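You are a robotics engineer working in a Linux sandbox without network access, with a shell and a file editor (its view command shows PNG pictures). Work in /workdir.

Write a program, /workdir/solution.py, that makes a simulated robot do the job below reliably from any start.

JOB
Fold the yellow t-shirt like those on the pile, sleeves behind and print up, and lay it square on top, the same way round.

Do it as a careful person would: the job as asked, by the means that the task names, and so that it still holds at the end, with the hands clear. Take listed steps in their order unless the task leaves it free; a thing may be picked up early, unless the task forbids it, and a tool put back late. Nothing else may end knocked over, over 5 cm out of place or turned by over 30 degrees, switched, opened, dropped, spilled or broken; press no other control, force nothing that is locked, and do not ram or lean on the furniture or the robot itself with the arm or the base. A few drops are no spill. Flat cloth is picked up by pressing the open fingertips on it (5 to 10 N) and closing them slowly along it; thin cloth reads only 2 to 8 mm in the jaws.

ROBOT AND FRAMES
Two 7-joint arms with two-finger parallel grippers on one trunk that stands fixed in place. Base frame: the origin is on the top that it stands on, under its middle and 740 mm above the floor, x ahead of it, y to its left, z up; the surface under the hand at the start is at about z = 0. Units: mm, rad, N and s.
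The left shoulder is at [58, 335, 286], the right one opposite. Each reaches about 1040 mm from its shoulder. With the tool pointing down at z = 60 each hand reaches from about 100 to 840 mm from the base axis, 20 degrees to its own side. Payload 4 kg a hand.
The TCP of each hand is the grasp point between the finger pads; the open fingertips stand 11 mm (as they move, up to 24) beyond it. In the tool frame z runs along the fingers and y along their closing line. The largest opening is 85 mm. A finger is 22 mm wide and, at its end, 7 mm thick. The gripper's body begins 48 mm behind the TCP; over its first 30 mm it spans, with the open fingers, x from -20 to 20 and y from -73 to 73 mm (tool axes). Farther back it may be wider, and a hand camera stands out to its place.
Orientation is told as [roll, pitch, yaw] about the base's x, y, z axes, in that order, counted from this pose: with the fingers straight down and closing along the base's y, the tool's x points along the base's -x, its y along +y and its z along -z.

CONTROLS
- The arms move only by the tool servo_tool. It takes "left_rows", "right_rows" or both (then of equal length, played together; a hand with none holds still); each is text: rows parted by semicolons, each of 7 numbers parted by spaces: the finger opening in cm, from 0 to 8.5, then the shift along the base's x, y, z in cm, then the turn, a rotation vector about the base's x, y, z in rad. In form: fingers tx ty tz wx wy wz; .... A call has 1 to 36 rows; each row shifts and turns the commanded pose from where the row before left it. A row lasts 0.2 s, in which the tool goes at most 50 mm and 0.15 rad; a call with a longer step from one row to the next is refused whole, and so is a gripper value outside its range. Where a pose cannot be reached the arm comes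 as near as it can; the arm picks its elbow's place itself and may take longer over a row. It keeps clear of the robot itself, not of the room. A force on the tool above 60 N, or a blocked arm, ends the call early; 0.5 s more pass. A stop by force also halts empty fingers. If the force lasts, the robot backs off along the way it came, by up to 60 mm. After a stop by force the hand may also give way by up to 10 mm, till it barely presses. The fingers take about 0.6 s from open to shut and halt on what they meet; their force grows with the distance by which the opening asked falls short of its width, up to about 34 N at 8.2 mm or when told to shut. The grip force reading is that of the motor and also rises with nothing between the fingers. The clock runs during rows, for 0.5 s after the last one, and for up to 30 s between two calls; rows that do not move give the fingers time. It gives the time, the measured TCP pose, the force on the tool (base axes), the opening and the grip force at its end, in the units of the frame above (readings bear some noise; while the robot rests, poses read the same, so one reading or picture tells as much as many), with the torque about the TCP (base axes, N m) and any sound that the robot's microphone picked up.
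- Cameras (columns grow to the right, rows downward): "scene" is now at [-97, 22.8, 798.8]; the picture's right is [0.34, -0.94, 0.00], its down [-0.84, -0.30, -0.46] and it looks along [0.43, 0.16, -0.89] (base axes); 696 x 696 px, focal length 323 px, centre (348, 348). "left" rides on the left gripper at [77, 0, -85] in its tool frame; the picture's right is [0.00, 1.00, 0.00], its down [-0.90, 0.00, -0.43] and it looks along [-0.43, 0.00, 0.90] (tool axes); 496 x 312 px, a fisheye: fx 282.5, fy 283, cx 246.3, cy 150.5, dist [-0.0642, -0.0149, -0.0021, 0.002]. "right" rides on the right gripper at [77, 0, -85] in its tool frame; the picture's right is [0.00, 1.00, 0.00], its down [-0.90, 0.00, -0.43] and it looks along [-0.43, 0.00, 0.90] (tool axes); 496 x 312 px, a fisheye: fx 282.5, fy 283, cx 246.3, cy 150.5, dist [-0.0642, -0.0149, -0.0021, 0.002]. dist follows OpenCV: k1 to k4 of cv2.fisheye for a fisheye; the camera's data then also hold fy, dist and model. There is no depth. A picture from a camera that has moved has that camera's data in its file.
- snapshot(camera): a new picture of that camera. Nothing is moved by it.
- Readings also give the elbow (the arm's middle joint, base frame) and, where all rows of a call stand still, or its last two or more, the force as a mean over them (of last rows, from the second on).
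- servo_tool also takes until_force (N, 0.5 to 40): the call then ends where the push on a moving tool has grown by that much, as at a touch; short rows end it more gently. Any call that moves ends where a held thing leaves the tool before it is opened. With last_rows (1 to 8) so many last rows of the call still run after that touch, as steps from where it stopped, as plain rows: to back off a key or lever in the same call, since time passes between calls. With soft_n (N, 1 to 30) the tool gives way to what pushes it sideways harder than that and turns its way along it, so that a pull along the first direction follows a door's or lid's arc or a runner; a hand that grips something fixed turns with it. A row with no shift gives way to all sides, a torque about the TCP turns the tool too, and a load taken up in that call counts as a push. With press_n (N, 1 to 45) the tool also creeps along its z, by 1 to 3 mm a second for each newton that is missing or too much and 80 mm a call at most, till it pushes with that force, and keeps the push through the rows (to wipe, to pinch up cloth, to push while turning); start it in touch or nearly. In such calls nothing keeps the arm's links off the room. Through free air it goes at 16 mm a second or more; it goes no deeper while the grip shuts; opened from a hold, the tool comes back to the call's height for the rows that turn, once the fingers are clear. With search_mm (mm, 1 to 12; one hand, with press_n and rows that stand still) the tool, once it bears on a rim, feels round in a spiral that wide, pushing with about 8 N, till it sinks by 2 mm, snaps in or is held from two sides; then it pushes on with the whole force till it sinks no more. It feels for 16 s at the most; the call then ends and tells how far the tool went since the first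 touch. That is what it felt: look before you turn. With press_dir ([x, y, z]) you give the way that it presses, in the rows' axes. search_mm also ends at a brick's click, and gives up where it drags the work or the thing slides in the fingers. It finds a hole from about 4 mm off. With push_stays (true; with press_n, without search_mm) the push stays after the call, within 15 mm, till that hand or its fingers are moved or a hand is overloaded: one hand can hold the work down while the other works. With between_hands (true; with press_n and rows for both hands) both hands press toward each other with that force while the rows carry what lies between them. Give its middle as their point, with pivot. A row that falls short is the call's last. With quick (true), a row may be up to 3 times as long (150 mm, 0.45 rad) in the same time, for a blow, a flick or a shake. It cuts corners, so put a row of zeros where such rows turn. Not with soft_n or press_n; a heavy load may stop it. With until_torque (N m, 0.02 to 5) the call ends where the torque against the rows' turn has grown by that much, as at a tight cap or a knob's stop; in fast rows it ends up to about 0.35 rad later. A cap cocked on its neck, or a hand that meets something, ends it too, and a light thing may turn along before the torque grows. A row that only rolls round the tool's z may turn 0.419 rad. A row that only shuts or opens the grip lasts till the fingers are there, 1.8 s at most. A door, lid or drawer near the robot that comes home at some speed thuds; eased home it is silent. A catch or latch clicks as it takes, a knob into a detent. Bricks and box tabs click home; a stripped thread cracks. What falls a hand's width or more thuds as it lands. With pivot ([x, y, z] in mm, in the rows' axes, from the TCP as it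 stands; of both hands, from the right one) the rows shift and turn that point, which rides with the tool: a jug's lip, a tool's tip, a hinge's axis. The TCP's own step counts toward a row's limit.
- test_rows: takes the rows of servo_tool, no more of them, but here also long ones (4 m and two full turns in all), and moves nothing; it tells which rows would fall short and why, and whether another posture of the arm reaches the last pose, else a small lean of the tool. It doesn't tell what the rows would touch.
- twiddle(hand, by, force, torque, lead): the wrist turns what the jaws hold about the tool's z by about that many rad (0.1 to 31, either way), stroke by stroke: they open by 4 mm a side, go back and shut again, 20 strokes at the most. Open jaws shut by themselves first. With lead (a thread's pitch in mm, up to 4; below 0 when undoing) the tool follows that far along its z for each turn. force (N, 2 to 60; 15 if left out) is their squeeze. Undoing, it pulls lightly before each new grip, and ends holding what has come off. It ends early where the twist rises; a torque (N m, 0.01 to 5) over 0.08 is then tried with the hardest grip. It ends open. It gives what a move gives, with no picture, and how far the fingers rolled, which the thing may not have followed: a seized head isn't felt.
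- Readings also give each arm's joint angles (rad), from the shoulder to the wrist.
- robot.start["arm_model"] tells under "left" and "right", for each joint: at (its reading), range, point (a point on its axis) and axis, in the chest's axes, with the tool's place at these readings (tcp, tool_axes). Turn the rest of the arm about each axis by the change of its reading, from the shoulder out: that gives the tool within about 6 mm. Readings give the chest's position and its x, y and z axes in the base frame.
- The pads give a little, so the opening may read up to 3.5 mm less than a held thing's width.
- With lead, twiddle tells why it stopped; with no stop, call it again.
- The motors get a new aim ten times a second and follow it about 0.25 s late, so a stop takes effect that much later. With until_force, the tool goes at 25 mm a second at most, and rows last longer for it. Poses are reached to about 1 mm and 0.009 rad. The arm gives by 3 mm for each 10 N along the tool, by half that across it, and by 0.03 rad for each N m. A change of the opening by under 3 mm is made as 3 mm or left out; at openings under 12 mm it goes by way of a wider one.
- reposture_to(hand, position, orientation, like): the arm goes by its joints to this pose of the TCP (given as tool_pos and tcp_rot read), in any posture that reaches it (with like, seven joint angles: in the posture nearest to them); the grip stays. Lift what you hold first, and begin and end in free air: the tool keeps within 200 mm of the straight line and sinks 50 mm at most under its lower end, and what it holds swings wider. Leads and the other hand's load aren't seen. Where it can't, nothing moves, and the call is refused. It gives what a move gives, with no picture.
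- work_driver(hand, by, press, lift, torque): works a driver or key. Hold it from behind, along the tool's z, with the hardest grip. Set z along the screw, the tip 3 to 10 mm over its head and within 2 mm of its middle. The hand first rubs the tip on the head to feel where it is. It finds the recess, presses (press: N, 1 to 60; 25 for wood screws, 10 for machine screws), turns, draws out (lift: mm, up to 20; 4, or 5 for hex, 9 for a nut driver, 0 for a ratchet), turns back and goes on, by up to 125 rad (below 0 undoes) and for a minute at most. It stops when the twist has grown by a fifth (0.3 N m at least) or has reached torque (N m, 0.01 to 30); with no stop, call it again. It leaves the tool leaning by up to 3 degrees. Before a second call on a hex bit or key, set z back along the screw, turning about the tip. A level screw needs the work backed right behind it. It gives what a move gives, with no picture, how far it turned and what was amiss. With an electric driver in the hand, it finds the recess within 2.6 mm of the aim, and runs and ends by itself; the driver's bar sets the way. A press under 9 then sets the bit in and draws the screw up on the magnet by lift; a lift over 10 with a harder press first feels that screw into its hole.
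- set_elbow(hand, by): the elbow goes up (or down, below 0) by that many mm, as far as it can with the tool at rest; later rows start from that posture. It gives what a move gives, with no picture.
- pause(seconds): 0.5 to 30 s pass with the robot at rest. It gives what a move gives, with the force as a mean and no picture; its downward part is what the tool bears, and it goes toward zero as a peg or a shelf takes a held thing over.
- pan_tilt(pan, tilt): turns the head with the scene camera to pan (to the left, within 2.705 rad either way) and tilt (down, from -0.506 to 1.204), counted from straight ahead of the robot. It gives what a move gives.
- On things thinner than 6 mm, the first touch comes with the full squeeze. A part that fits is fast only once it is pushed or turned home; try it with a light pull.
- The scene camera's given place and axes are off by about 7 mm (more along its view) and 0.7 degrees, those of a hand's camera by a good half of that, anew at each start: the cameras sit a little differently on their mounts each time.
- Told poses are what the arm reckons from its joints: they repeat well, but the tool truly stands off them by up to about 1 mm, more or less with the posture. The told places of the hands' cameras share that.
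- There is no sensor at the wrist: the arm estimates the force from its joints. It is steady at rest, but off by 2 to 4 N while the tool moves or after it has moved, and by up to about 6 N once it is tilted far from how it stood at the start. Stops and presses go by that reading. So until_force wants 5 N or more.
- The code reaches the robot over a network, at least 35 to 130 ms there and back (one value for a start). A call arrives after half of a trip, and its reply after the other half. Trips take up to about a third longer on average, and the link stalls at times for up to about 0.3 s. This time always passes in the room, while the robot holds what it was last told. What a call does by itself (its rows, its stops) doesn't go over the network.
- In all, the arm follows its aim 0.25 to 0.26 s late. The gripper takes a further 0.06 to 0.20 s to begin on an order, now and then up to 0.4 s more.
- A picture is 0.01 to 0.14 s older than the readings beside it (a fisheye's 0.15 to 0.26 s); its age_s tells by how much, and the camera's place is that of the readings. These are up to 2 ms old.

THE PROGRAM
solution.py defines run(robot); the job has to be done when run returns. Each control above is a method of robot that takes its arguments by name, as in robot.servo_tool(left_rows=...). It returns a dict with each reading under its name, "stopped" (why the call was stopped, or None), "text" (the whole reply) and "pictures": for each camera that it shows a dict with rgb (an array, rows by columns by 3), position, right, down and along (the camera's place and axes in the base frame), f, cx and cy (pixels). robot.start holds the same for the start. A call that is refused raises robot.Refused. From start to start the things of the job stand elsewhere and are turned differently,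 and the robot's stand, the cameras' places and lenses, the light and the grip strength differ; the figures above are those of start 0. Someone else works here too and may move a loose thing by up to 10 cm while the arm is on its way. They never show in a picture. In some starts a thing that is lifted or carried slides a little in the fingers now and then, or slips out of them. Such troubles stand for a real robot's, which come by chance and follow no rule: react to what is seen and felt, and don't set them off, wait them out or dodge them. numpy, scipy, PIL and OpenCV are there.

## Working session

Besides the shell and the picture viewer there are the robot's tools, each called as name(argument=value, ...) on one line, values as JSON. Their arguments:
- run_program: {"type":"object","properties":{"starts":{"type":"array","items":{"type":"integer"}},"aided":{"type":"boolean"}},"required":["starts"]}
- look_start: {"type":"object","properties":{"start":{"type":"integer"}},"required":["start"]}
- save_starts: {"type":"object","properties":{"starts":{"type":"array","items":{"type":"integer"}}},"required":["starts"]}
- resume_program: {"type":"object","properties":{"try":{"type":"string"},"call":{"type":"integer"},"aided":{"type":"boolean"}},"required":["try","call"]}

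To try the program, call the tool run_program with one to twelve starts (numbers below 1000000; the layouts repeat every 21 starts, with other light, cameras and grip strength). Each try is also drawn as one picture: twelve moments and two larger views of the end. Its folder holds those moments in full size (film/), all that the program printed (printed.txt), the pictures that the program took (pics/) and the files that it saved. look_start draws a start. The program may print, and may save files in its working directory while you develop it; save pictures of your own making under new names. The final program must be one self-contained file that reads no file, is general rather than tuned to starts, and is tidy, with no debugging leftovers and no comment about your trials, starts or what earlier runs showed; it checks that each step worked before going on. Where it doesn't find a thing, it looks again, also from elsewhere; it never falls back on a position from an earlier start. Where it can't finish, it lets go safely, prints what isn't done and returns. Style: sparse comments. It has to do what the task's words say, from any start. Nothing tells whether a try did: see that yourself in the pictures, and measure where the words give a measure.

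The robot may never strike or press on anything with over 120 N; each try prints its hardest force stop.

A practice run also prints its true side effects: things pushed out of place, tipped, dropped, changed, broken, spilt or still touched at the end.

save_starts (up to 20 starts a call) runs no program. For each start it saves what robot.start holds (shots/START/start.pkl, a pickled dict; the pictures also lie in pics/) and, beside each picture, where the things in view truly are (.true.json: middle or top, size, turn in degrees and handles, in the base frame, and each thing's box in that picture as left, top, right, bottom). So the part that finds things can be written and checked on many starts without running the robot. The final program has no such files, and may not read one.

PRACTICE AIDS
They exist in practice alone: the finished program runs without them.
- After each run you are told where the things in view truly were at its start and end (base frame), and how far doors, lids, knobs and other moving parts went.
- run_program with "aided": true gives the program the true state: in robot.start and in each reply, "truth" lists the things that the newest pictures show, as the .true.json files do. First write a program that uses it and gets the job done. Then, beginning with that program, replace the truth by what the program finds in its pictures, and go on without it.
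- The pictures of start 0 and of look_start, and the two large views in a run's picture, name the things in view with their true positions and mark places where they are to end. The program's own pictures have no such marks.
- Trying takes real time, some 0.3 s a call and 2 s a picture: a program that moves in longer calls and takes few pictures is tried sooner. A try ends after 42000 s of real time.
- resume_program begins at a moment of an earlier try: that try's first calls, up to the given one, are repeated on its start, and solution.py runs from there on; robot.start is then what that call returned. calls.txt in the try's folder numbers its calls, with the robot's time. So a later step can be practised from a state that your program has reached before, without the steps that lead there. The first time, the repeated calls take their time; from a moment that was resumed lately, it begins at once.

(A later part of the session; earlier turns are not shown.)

```bash
cd /workdir && wc -l src/*.py dev/*.py && cat build.sh && cat src/a_geom.py
```

```text
   386 src/a_geom.py
   147 src/b_room.py
   486 src/c_arms.py
   216 src/d_cloth.py
   505 src/e_job.py
    20 dev/crease.py
    15 dev/e1.py
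    16 dev/e2.py
    21 dev/e3.py
    17 dev/e4.py
    24 dev/e5.py
    36 dev/e6.py
    29 dev/e7.py
    16 dev/flat.py
     7 dev/harn.py
    15 dev/hems.py
    14 dev/ik_an.py
    29 dev/ik_fit.py
     3 dev/join.py
    69 dev/lib0.py
   105 dev/lib1.py
    30 dev/mock.py
    11 dev/piles.py
    31 dev/pinches.py
    10 dev/recs.py
    20 dev/res.py
    19 dev/show.py
    87 dev/sim.py
     9 dev/snaps.py
   117 dev/spy.py
    22 dev/stages.py
    13 dev/step.py
    19 dev/sum.py
    35 dev/swivel.py
    28 dev/t_mask.py
    31 dev/t_room.py
     7 dev/tail.py
    19 dev/trans.py
    39 dev/x1.py
    46 dev/x2.py
    62 dev/x3.py
    21 dev/x4.py
    54 dev/x5.py
    58 dev/x6.py
    19 dev/x7.py
    35 dev/x_ik.py
  3018 total
#!/bin/bash
# build.sh [final] : concatenates src/*.py (+ dev/spy.py and optional extra files) into solution.py
cd /workdir
if [ "$1" = final ]; then cat src/*.py > solution.py; else cat src/*.py dev/spy.py "$@" > solution.py; fi
python3 -m py_compile solution.py && wc -l solution.py
"""Spread the crumpled t-shirt face down, fold it like those on the pile and lay it on top.

Lengths are in mm, in the base frame. A hand's pose is the array
[x, y, z of the fingertips, heading of the hand's camera side, lean x, lean y, opening],
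where the lean is the way the fingers point, times their angle from straight down.
"""
import collections
import contextlib
import itertools

import cv2
import numpy as np
from scipy import ndimage, optimize
from scipy.spatial.transform import Rotation

HANDS = ("left", "right")
OTHER = {"left": "right", "right": "left"}
SENSE = {"left": -1, "right": 1}
SHOULDER = {"left": np.array([60.0, 330.0, 286.0]), "right": np.array([60.0, -330.0, 286.0])}
UPPER_ARM, FOREARM, HAND, TIP = 421.0, 314.0, 334.0, 24.0
UP = np.array([0.0, 0.0, 1.0])

# The garment, as (u, v): across from its middle and up from its hem.
HALF_WIDTH, LENGTH = 158.0, 436.0
HALF_OUTLINE = np.array([(0, 0), (158, 0), (163, 259), (201, 255), (238, 332), (128, 400),
                         (63, 427), (50, 435), (25, 427), (0, 425)], float)
OUTLINE = np.vstack([HALF_OUTLINE, HALF_OUTLINE[-2:0:-1] * (-1, 1)])
PRINT_RADIUS = 48.0
# A folded one, as (u, v) from the middle of its print.
PACK_HALF_WIDTH, PACK_FOLD, PACK_TOP, PACK_HEIGHT = 92.0, -74.0, 146.0, 21.0
COLLAR_SEAMS = [(1, 77), (16, 79), (31, 87), (42, 98), (51, 113), (57, 127)], [(1, 119), (32, 123)]
PACK_OUTLINE = np.array([(0, -73), (72, -72), (82, -60), (88, 108), (62, 127), (49, 141), (25, 132), (0, 130)], float)


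class Setback(Exception):
    """A step did not work, but the job can be taken up again."""


class Miss(Setback):
    """A pinch got no hold, and the cloth lies much as it did."""


class Stuck(Exception):
    """The job cannot be finished."""


# ---------------------------------------------------------------- geometry

def norm(v):
    return np.sqrt(dot(v, v))


def unit(v):
    return np.asarray(v) / (norm(v)[..., None] + 1e-9)


def dot(a, b):
    return np.einsum("...i,...i", a, b)


def heading(v):
    return np.arctan2(v[..., 1], v[..., 0])


def way(angle):
    return np.stack([np.cos(angle), np.sin(angle)], -1)


def perp(v):
    return np.stack([-v[..., 1], v[..., 0]], -1)


def wrap(angle, period=2 * np.pi):
    return (angle + period / 2) % period - period / 2


def over(excess, scale):
    """Cost of going over a limit."""
    return (np.maximum(excess, 0) / scale) ** 2


def lifted(xy, z):
    xy = np.asarray(xy, float)
    return np.concatenate([xy, np.full(xy.shape[:-1] + (1,), float(z))], -1)


def grid(*axes):
    return np.stack(np.meshgrid(*axes, indexing="ij"), -1).reshape(-1, len(axes))


def along_line(points, step):
    """Evenly spaced points on a polyline."""
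    points = np.asarray(points, float)
    run = np.r_[0, np.cumsum(norm(np.diff(points, axis=0)))]
    at = np.arange(0, run[-1], step)
    return np.stack([np.interp(at, run, column) for column in points.T], -1)


def gap_to_segment(p, a, b):
    share = np.clip(dot(p - a, b - a) / (dot(b - a, b - a) + 1e-9), 0, 1)
    return norm(p - a - (b - a) * share[..., None])


class Frame:
    """A place and direction on the table, or an array of them; v runs toward the collar."""

    def __init__(self, origin, angle):
        self.origin, self.angle = np.asarray(origin, float), angle
        self.v = way(angle)
        self.u = perp(self.v)

    def __call__(self, u, v):
        return self.origin + self.u * u + self.v * v

    def __getitem__(self, index):
        return Frame(self.origin[index], self.angle[index])

    def world(self, uv):
        uv = np.asarray(uv, float)
        return self(uv[..., :1], uv[..., 1:])

    def local(self, xy):
        return np.stack([dot(xy - self.origin, self.u), dot(xy - self.origin, self.v)], -1)


# ---------------------------------------------------------------- arm model

BALL_RADII = np.array([16, 16, 28, 28, 26, 26, 42, 42, 42, 48, 44, 46, 68, 52, 52, 62, 50, 50], float)
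CAMERA, PALM, WRIST, ELBOW, MOVING = slice(4, 6), 6, 9, 12, 14
JOINT_STEP = 0.19


def pose(xy, z, yaw, opening=0.0, lean=(0.0, 0.0)):
    return np.array([xy[0], xy[1], z, yaw, lean[0], lean[1], opening], float)


def azimuth(hand, xy):
    return heading(np.asarray(xy)[..., :2] - SHOULDER[hand][:2])


def tool_axes(p):
    angle = norm(p[..., 4:6])[..., None]
    toward, side = unit(p[..., 4:6]), way(p[..., 3])
    part = dot(side, toward)[..., None]
    x = np.concatenate([side + toward * part * (np.cos(angle) - 1), part * np.sin(angle)], -1)
    z = np.concatenate([toward * np.sin(angle), -np.cos(angle)], -1)
    return x, np.cross(z, x), z


def arm_balls(hand, p, sway=0.0):
    """Centres of the balls that stand for the arm, from the fingers down; the elbow sways from its highest place."""
    x, y, z = tool_axes(p)
    tip, shoulder = p[..., :3], SHOULDER[hand]
    wrist = tip - HAND * z
    span, out = norm(wrist - shoulder)[..., None], unit(wrist - shoulder)
    foot = (span ** 2 + UPPER_ARM ** 2 - FOREARM ** 2) / (2 * span)
    rise = np.sqrt(np.maximum(UPPER_ARM ** 2 - foot ** 2, 0))
    elbow = shoulder + out * foot + unit(UP - out * out[..., 2:]) * rise + sway
    pads, jaw = tip - 28 * z, (p[..., 6:7] / 2 + 3) * y
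    knuckle, camera = tip - 95 * z, tip - 122 * z + 80 * x
    balls = [pads + jaw, pads - jaw, knuckle + 42 * y, knuckle - 42 * y, camera + 26 * y, camera - 26 * y,
             tip - 150 * z, tip - 210 * z, tip - 275 * z,
             wrist, (2 * wrist + elbow) / 3, (wrist + 2 * elbow) / 3,
             elbow, (2 * elbow + shoulder) / 3, (elbow + 2 * shoulder) / 3,
             shoulder, shoulder - 100 * UP, shoulder - 200 * UP]
    return np.stack(np.broadcast_arrays(*balls), -2)


def joint_cost(hand, p, balls):
    """How near a pose takes the joints to their ends."""
    wrist = balls[..., WRIST, :]
    span = wrist - SHOULDER[hand]
    bend = np.arccos(np.clip(dot(unit(wrist - balls[..., ELBOW, :]), unit(p[..., :3] - wrist)), -1, 1))
    return (over(norm(span) - 700, 9) + over(275 - norm(span), 8) + over(160 - norm(span[..., :2]), 12)
            + over(bend - 1.88, 0.04) + over(np.abs(p[..., 3] - heading(span)) - 2.55, 0.15))


def clearance(balls, others, radii=BALL_RADII, count=MOVING):
    """The least gap between the first so many balls of an arm and other balls."""
    own = np.ascontiguousarray(np.moveaxis(balls[..., :count, :], (-1, -2), (0, 1)), np.float32)
    gaps = np.inf
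    for centre, radius in zip(np.moveaxis(np.float32(others), (-2, -1), (0, 1)), np.float32(radii)):
        gaps = np.minimum(gaps, np.sqrt(sum((a - b) ** 2 for a, b in zip(own, centre))) - radius)
    return (gaps.T - BALL_RADII[:count]).T.min(0)


def clash_cost(*args):
    return over(20 - clearance(*args), 9)


class Chain:
    """An arm's joints. The robot turns them as little as it can, so their course can be foreseen."""

    def __init__(self, model, chest):
        self.at, self.limits = np.array(model["at"]), np.array(model["range"])
        self.points = np.array([*model["point"], model["tcp"]]) + chest
        self.axes, self.tool = unit(model["axis"]), np.array(model["tool_axes"])

    def place(self, joints):
        """A point on each joint and the TCP, the joints' axes, and the tool's axes."""
        turns = Rotation.from_rotvec(self.axes * (joints - self.at)[:, None]).as_matrix()
        turns = np.array(list(itertools.accumulate(turns, np.matmul)))
        links = (turns @ np.diff(self.points, axis=0)[..., None])[..., 0]
        return np.cumsum([self.points[0], *links], 0), (turns @ self.axes[..., None])[..., 0], self.tool @ turns[-1].T

    def course(self, joints, path):
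        """At each node the elbow's place, the strain on the joints, and the rows they need to get there."""
        elbows, strain, rows = [], [], []
        for a, b in zip([path[0], *path], path):
            count = 1 + int(max(norm(b[:3] - a[:3]) / 35, norm(b[3:6] - a[3:6]) / 0.2))
            poses, fastest = np.vstack([np.linspace(a, b, count + 1)[1:], b]), 0
            for p, goal in zip(poses, np.stack(tool_axes(poses), 1)):
                points, axes, tool = self.place(joints)
                miss = np.r_[(p[:3] - TIP * goal[2] - points[-1]) / 1000, np.cross(tool, goal).sum(0) / 2]
                effect = np.c_[np.cross(axes, points[-1] - points[:-1]) / 1000, axes]
                step = effect @ np.linalg.solve(effect.T @ effect + 1e-4 * np.eye(6), miss)
                joints, fastest = joints + step, max(fastest, np.abs(step).max())
            elbows.append(points[3])
            strain.append(over(np.abs(joints - self.limits.mean(1)) - np.ptp(self.limits, axis=1) / 2 + 0.1, 0.03).sum())
            rows.append(min(fastest, 0.5) * count / JOINT_STEP)
        return np.array(elbows), np.array(strain), np.array(rows)


# ---------------------------------------------------------------- pictures

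FELT = np.array([-0.27, 0.23])


def project(camera, points):
    """Pixel columns and rows of points; the camera's place and axes may be arrays."""
    ray = points - np.asarray(camera["position"], float)
    x, y, z = (dot(ray, np.asarray(camera[axis], float)) for axis in ("right", "down", "along"))
    off = np.hypot(x, y) + 1e-9
    angle = np.minimum(np.arctan2(off, z), 1.4)
    if camera.get("model") == "fisheye":
        radius = angle * (1 + sum(k * angle ** (2 * i + 2) for i, k in enumerate(camera["dist"])))
    else:
        radius = np.tan(angle)
    return (camera["cx"] + camera["f"] * radius * x / off,
            camera["cy"] + camera.get("fy", camera["f"]) * radius * y / off)


def in_sight(camera, column, row):
    """Inside the picture, and in a hand's picture not behind its open fingers."""
    rows, columns = camera["rgb"].shape[:2]
    inside = (column > 2) & (column < columns - 3) & (row > 2) & (row < rows - 3)
    if camera.get("model") == "fisheye":
        aside = np.abs(column - camera["cx"])
        inside &= (aside < 205) & ((row < camera["cy"] + 30) | (aside < 76))
    return inside


def unhidden(camera, points):
    """Which points are not behind the robot, given as rows of x, y, z, radius."""
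    eye, robot = np.asarray(camera["position"], float), camera["robot"]
    reach = norm(robot[:, :3] - eye)
    cone = np.sqrt(1 - np.minimum((robot[:, 3] + 8) / reach, 0.9) ** 2)
    rays = points - eye
    return ~((unit(rays) @ unit(robot[:, :3] - eye).T > cone) & (norm(rays)[..., None] > reach - 50)).any(-1)


def sharpness(camera, points):
    """How well a camera shows points of the table: 1 straight below it from 400 mm."""
    ray = np.asarray(camera["position"], float) - points
    return 400 * ray[..., 2] ** 2 / norm(ray) ** 3


def chroma(rgb):
    logs = np.log(rgb.astype(np.float32) + 4)
    return logs[..., 0] - logs[..., 1], logs[..., 1] - logs[..., 2]


def overexposed(rgb):
    return rgb[..., :2].min(-1) > 246


def balanced(rgb):
    """The picture with its colour cast taken out, going by the felt."""
    red, green = chroma(rgb[::4, ::4])
    felt = (red < -0.12) & (green > 0) & (rgb[::4, ::4, 1] > 50)
    if felt.mean() < 0.03:
        return rgb
    gains = np.exp([FELT[0] - np.median(red[felt]), 0, np.median(green[felt]) - FELT[1]])
    return np.where(overexposed(rgb)[..., None], rgb, rgb * gains / gains.max()).astype(np.uint8)


def disc(radius):
    return cv2.getStructuringElement(cv2.MORPH_ELLIPSE, (2 * int(radius) + 1,) * 2)


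def opened(mask, radius):
    return cv2.morphologyEx(mask.astype(np.uint8), cv2.MORPH_OPEN, disc(radius)) > 0


def closed(mask, radius):
    return cv2.morphologyEx(mask.astype(np.uint8), cv2.MORPH_CLOSE, disc(radius)) > 0


def pieces(mask, least):
    """The connected parts of a mask that have at least so many pixels, largest first."""
    _, labels, stats, _ = cv2.connectedComponentsWithStats(mask.astype(np.uint8))
    areas = stats[1:, cv2.CC_STAT_AREA]
    return [labels == i + 1 for i in np.argsort(-areas) if areas[i] >= least]


class TopView:
    """A level plane as seen from straight above, pieced together from pictures."""

    def __init__(self, low, high, z, step):
        self.low, self.z, self.step = np.asarray(low, float), z, step
        xy = np.meshgrid(np.arange(low[0], high[0], step), np.arange(low[1], high[1], step))
        self.xy = np.stack(xy, -1).astype(np.float32)
        self.rgb = np.zeros(self.xy.shape[:2] + (3,), np.uint8)
        self.quality = np.zeros(self.xy.shape[:2], np.float32)
        self.bare, self.on_felt, self.behind_pile = np.zeros((3, *self.xy.shape[:2]), bool)

    def add(self, camera, weight=1.0):
        points = lifted(self.xy, self.z)
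        column, row = (a.astype(np.float32) for a in project(camera, points))
        skip = max(int(8 / self.step), 1)
        clear = cv2.resize(unhidden(camera, points[::skip, ::skip]).astype(np.uint8), self.quality.shape[::-1])
        quality = weight * sharpness(camera, points) * in_sight(camera, column, row) * clear
        better = quality > self.quality * 1.5
        rgb = cv2.remap(camera["rgb"], column, row, cv2.INTER_CUBIC)
        self.rgb[better], self.quality[better] = rgb[better], quality[better]
        self.bare |= (quality > 0.2) & (chroma(cv2.blur(rgb, (3, 3)))[0] < FELT[0] / 2)
        return better

    def pixel(self, xy):
        return (np.asarray(xy, float) - self.low) / self.step

    def read(self, image, xy):
        where = self.pixel(xy)
        return ndimage.map_coordinates(image, [where[..., 1], where[..., 0]], np.float32, order=1, mode="nearest")

    def polygon(self, xy):
        mask = np.zeros(self.quality.shape, np.uint8)
        return cv2.fillPoly(mask, [np.round(self.pixel(xy)).astype(np.int32)], 1) > 0

    def grown(self, mask, by):
        return self.distance(mask) <= by

    def distance(self, mask):
        """Signed distance from a mask, below zero inside it."""
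        inside = mask.astype(np.uint8)
        pixels = cv2.distanceTransform(1 - inside, cv2.DIST_L2, 5) - cv2.distanceTransform(inside, cv2.DIST_L2, 5)
        return self.step * np.clip(pixels, -1e4, 1e4)

    def colours(self):
        return chroma(cv2.GaussianBlur(self.rgb, (0, 0), max(0.6, 1.2 / self.step)))

    def yellow(self):
        red, green = self.colours()
        plain = (red > -0.07) & (green > 0.39) & (green - 1.3 * red > 0.28) & (self.rgb[..., 0] > 45)
        pale = ((self.rgb[..., 1] > 150) & (red > -0.17) & (green > 0.18)
                & (green + 1.25 * red > 0.1) & (green - 2 * red > 0.2))
        glaring = pale | self.on_felt & overexposed(self.rgb) & (green > 0.06)
        return plain | opened(plain | glaring, 7 / self.step)

    def blue(self):
        red, green = self.colours()
        return (green < -0.25) & (np.abs(red - 0.05) < 0.4) & (self.rgb[..., 2] > 60)

    def seams(self):
        """Thin dark lines on the cloth."""
        light = np.log(self.rgb.sum(-1, np.float32) + 10)
        ridges = cv2.GaussianBlur(light, (0, 0), 3.75 / self.step) - cv2.GaussianBlur(light, (0, 0), 1.25 / self.step)
        return np.clip(ridges, -0.03, 0.03) * (self.distance(self.yellow()) < -2)

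    def hull(self, points):
        return self.polygon(cv2.convexHull(np.float32(points))[:, 0])

    def garments(self):
        """Yellow cloth together with its prints."""
        cloth = self.yellow()
        near = self.grown(cloth, 9)
        for ring in pieces(self.blue(), 120 / self.step ** 2):
            if near[ring].mean() > 0.15:
                cloth |= self.grown(self.hull(self.xy[ring]), 2)
        return closed(cloth, 2.6 / self.step)

    def footprint(self, place):
        """The garments at this place, less their flanks, which some picture shows to be felt."""
        solid = opened(self.garments() & ~self.bare, 3 / self.step)
        near = norm(self.xy - place) < 80
        return ndimage.binary_fill_holes(sum((part for part in pieces(solid, 500) if part[near].any()), near))
```

```bash
cd /workdir && cat src/b_room.py
```

```text
# ---------------------------------------------------------------- the room

MAST = np.array([(0, 0, 20, 54), (0, 0, 90, 32), (0, 0, 150, 32), (0, 0, 210, 32), (5, 0, 270, 34),
                 (-50, 0, 330, 30), (-70, 0, 400, 30), (-85, 0, 470, 30)], float)
BASES = {hand: np.array([(*SHOULDER[hand][:2], z, 52) for z in (30, 95, 160, 225, 286)]) for hand in HANDS}


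class Room:
    """The table, what stands round it and what lies on it."""

    def __init__(self, pictures):
        view = TopView((-700, -1150), (1100, 1150), 0, 4)
        for picture in pictures:
            view.add(picture)
        red, green = view.colours()
        greenish = (red < -0.12) & (green > 0.08) & (norm(view.xy - (250, 0)) < 400)
        if greenish.sum() < 2000:
            raise Stuck("the table is not in sight")
        unlike = np.hypot(red - np.median(red[greenish]), green - np.median(green[greenish]))
        felt = opened(unlike < 0.13, 2)
        parts = [part for part in pieces(felt, 600) if np.median(unlike[part]) < 0.075]
        centre, size, turn = cv2.minAreaRect(view.xy[np.any(parts, 0)])
        angle = np.radians(turn) + (size[0] < size[1]) * np.pi / 2
        self.normals = way(angle + np.arange(4) * np.pi / 2)
        self.edges = self.normals @ centre + np.tile([max(size), min(size)], 2) / 2
        corners = cv2.boxPoints((centre, size, turn))
        self.low, self.high = corners.min(0) - 80, corners.max(0) + 80

        # A long side counts as walled unless grey floor shows beyond it; a near wall takes on the felt's green.
        tint = [self.tint_beyond(view, green - red, side) for side in (1, 3)]
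        self.open = np.array([False, tint[0] < tint[1] - 0.08, False, tint[1] < tint[0] - 0.08])
        self.walls = self.edges + np.where(self.open, 400, [100, 32, 100, 32])

        bare = ~view.grown(view.quality == 0, 16) & (self.beyond_edge(view.xy).max(-1) < -14)
        for garment in pieces(view.yellow(), 250):
            bare &= ~view.grown(view.hull(view.xy[garment]), 30)
        coloured = bare & (unlike > 0.3) & (np.hypot(red, green) > 0.3)
        self.clutter = [view.xy[part] for part in pieces(view.grown(coloured, 12), 150)]

        self.map = TopView(self.low - 200, self.high + 200, 0, 10)
        self.pile = None
        self.chart()

    def beyond_edge(self, xy):
        return xy @ self.normals.T - self.edges

    def tint_beyond(self, view, greenness, side):
        band = Frame(self.normals[side] * self.edges[side], heading(self.normals[side]))
        places = band.world(grid(np.arange(-450, 450, 10), np.arange(50, 200, 10)))
        places = places[view.read(view.quality, places) > 0.01]
        return np.median(view.read(greenness, places)) if len(places) > 100 else np.nan

    def note_pile(self, pile, top):
        self.pile, self.pile_top = pile, top
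        self.chart()

    def pile_outline(self, margin=0.0):
        side = PACK_HALF_WIDTH + margin
        return self.pile.world([(-side, PACK_FOLD - margin), (side, PACK_FOLD - margin),
                                (side, PACK_TOP + margin), (-side, PACK_TOP + margin)])

    def pile_gap(self, xy):
        """How far places lie outside the pile's edges."""
        middle = (0, (PACK_FOLD + PACK_TOP) / 2)
        return (np.abs(self.pile.local(xy) - middle) - (PACK_HALF_WIDTH, (PACK_TOP - PACK_FOLD) / 2)).max(-1)

    def chart(self):
        """Maps of how high things stand, and of what it costs to lay, pinch, carry and heap cloth at a place."""
        xy = self.map.xy
        taken = norm(xy - MAST[0, :2]) < 58
        for hand in HANDS:
            taken |= norm(xy - SHOULDER[hand][:2]) < 50
        self.height = np.full(taken.shape, -50.0, np.float32)
        things = [(points, 25) for points in self.clutter]
        if self.pile is not None:
            things.append((self.pile_outline(3), self.pile_top))
        for points, top in things:
            taken |= self.map.hull(points)
            self.height[self.map.grown(self.map.hull(points), 25)] = top
        room, beyond = self.map.distance(taken), self.beyond_edge(xy)
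        self.cloth_cost = (over(32 - room, 20) + over(70 - xy[..., 0], 90)
                           + over(beyond - np.where(self.open, 5, -15), np.where(self.open, 50, 18)).sum(-1))
        self.pinch_cost = over(70 - room, 22) + over(beyond + np.where(self.open, 15, 45), 20).sum(-1)
        self.fall_cost = over(beyond[..., self.walls - self.edges > 60] + 110, 45).sum(-1)
        self.heap_cost = self.fall_cost + over(170 - room, 35) + over(beyond.max(-1) + 150, 35) + over(200 - xy[..., 0], 40)

    def lookup(self, table, xy):
        where = np.clip(np.round(self.map.pixel(xy)).astype(int), 0, np.array(table.shape[1::-1]) - 1)
        return table[where[..., 1], where[..., 0]]

    def intrusion(self, balls):
        """How far an arm reaches into the margin kept from the walls and the table top."""
        (x, y, z), radii = np.moveaxis(balls[..., :MOVING - 1, :], -1, 0), BALL_RADII[:MOVING - 1]
        walls = np.max([x * a + y * b - wall for (a, b), wall in zip(self.normals, self.walls)], 0)
        return np.maximum((walls + radii + 20 * (np.arange(MOVING - 1) == ELBOW)).max(-1), (radii + 25 - z)[..., 2:].max(-1))

    def widen_margin(self, balls):
        """Takes the wall nearest to a blocked arm to be nearer still."""
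        depth = (balls[:MOVING, :2] @ self.normals.T - self.walls + BALL_RADII[:MOVING, None]).max(0)
        if depth.max() > -60:
            self.walls[depth.argmax()] += min(depth.max(), 0) - 15

    def pose_cost(self, hand, p, balls):
        fixed, gripper = np.vstack([MAST, BASES[OTHER[hand]]]), balls[..., :PALM, :]
        sunk = self.lookup(self.height, gripper[..., :2]) + BALL_RADII[:PALM] - gripper[..., 2]
        return (joint_cost(hand, p, balls) + over(self.intrusion(balls), 4) + over(sunk.max(-1) + 6, 3)
                + clash_cost(balls, fixed[:, :3], fixed[:, 3])
                + clash_cost(balls, BASES[hand][:, :3], BASES[hand][:, 3], WRIST))


# ---------------------------------------------------------------- the pile

def pack_match(view, yellow, centre, angles):
    """How well the outline of a folded shirt round this print fits, for each angle."""
    half = along_line(PACK_OUTLINE, 6)
    out = -perp(unit(np.gradient(half, axis=0)))
    rim, out = (np.vstack([part, part * (-1, 1)]) for part in (half, out))
    frames = Frame(centre, angles[:, None])
    return np.mean([np.sign(-d) * view.read(yellow, frames.world(rim + d * out)).mean(1)
                    for d in (-12, -7, -4, -1.5, 1.5, 4, 7, 12)], 0) * 2


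def find_packs(view):
    """Folded shirts with their print up, as (match, frame at the print, least width of the print)."""
    yellow, found = view.garments().astype(np.float32), []
    for ring in pieces(closed(view.blue(), 5 / view.step), 1200 / view.step ** 2):
        hull = cv2.convexHull(view.xy[ring])
        moments = cv2.moments(hull)
        if not 0.8 < np.sqrt(moments["m00"] / np.pi) / PRINT_RADIUS < 1.3:
            continue
        centre = np.array([moments["m10"], moments["m01"]]) / moments["m00"]
        angles = np.radians(np.arange(0, 360, 0.5))
        match = ndimage.gaussian_filter1d(pack_match(view, yellow, centre, angles), 3, mode="wrap")
        width = np.ptp(way(angles) @ hull[:, 0].T, axis=1).min()
        found.append((match.max(), Frame(centre, angles[match.argmax()]), width))
    return sorted(found, key=lambda pack: -pack[0])


def find_neck(view, frame):
    """The back of the neck of a folded shirt whose print is at this frame's origin."""
    half = np.vstack([along_line(seam, 3) for seam in COLLAR_SEAMS])
    tries = grid(np.arange(-8, 9, 2), np.arange(-12, 13, 1.5), np.arange(-0.4, 0.41, 0.02))
    seams = Frame(frame.origin, frame.angle + tries[:, 2:]).world(np.vstack([half, half * (-1, 1)]) + tries[:, None, :2])
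    best = tries[view.read(view.seams(), seams).sum(1).argmax()]
    return Frame(frame.origin, frame.angle + best[2]).world(PACK_OUTLINE[-1] + best[:2])
```

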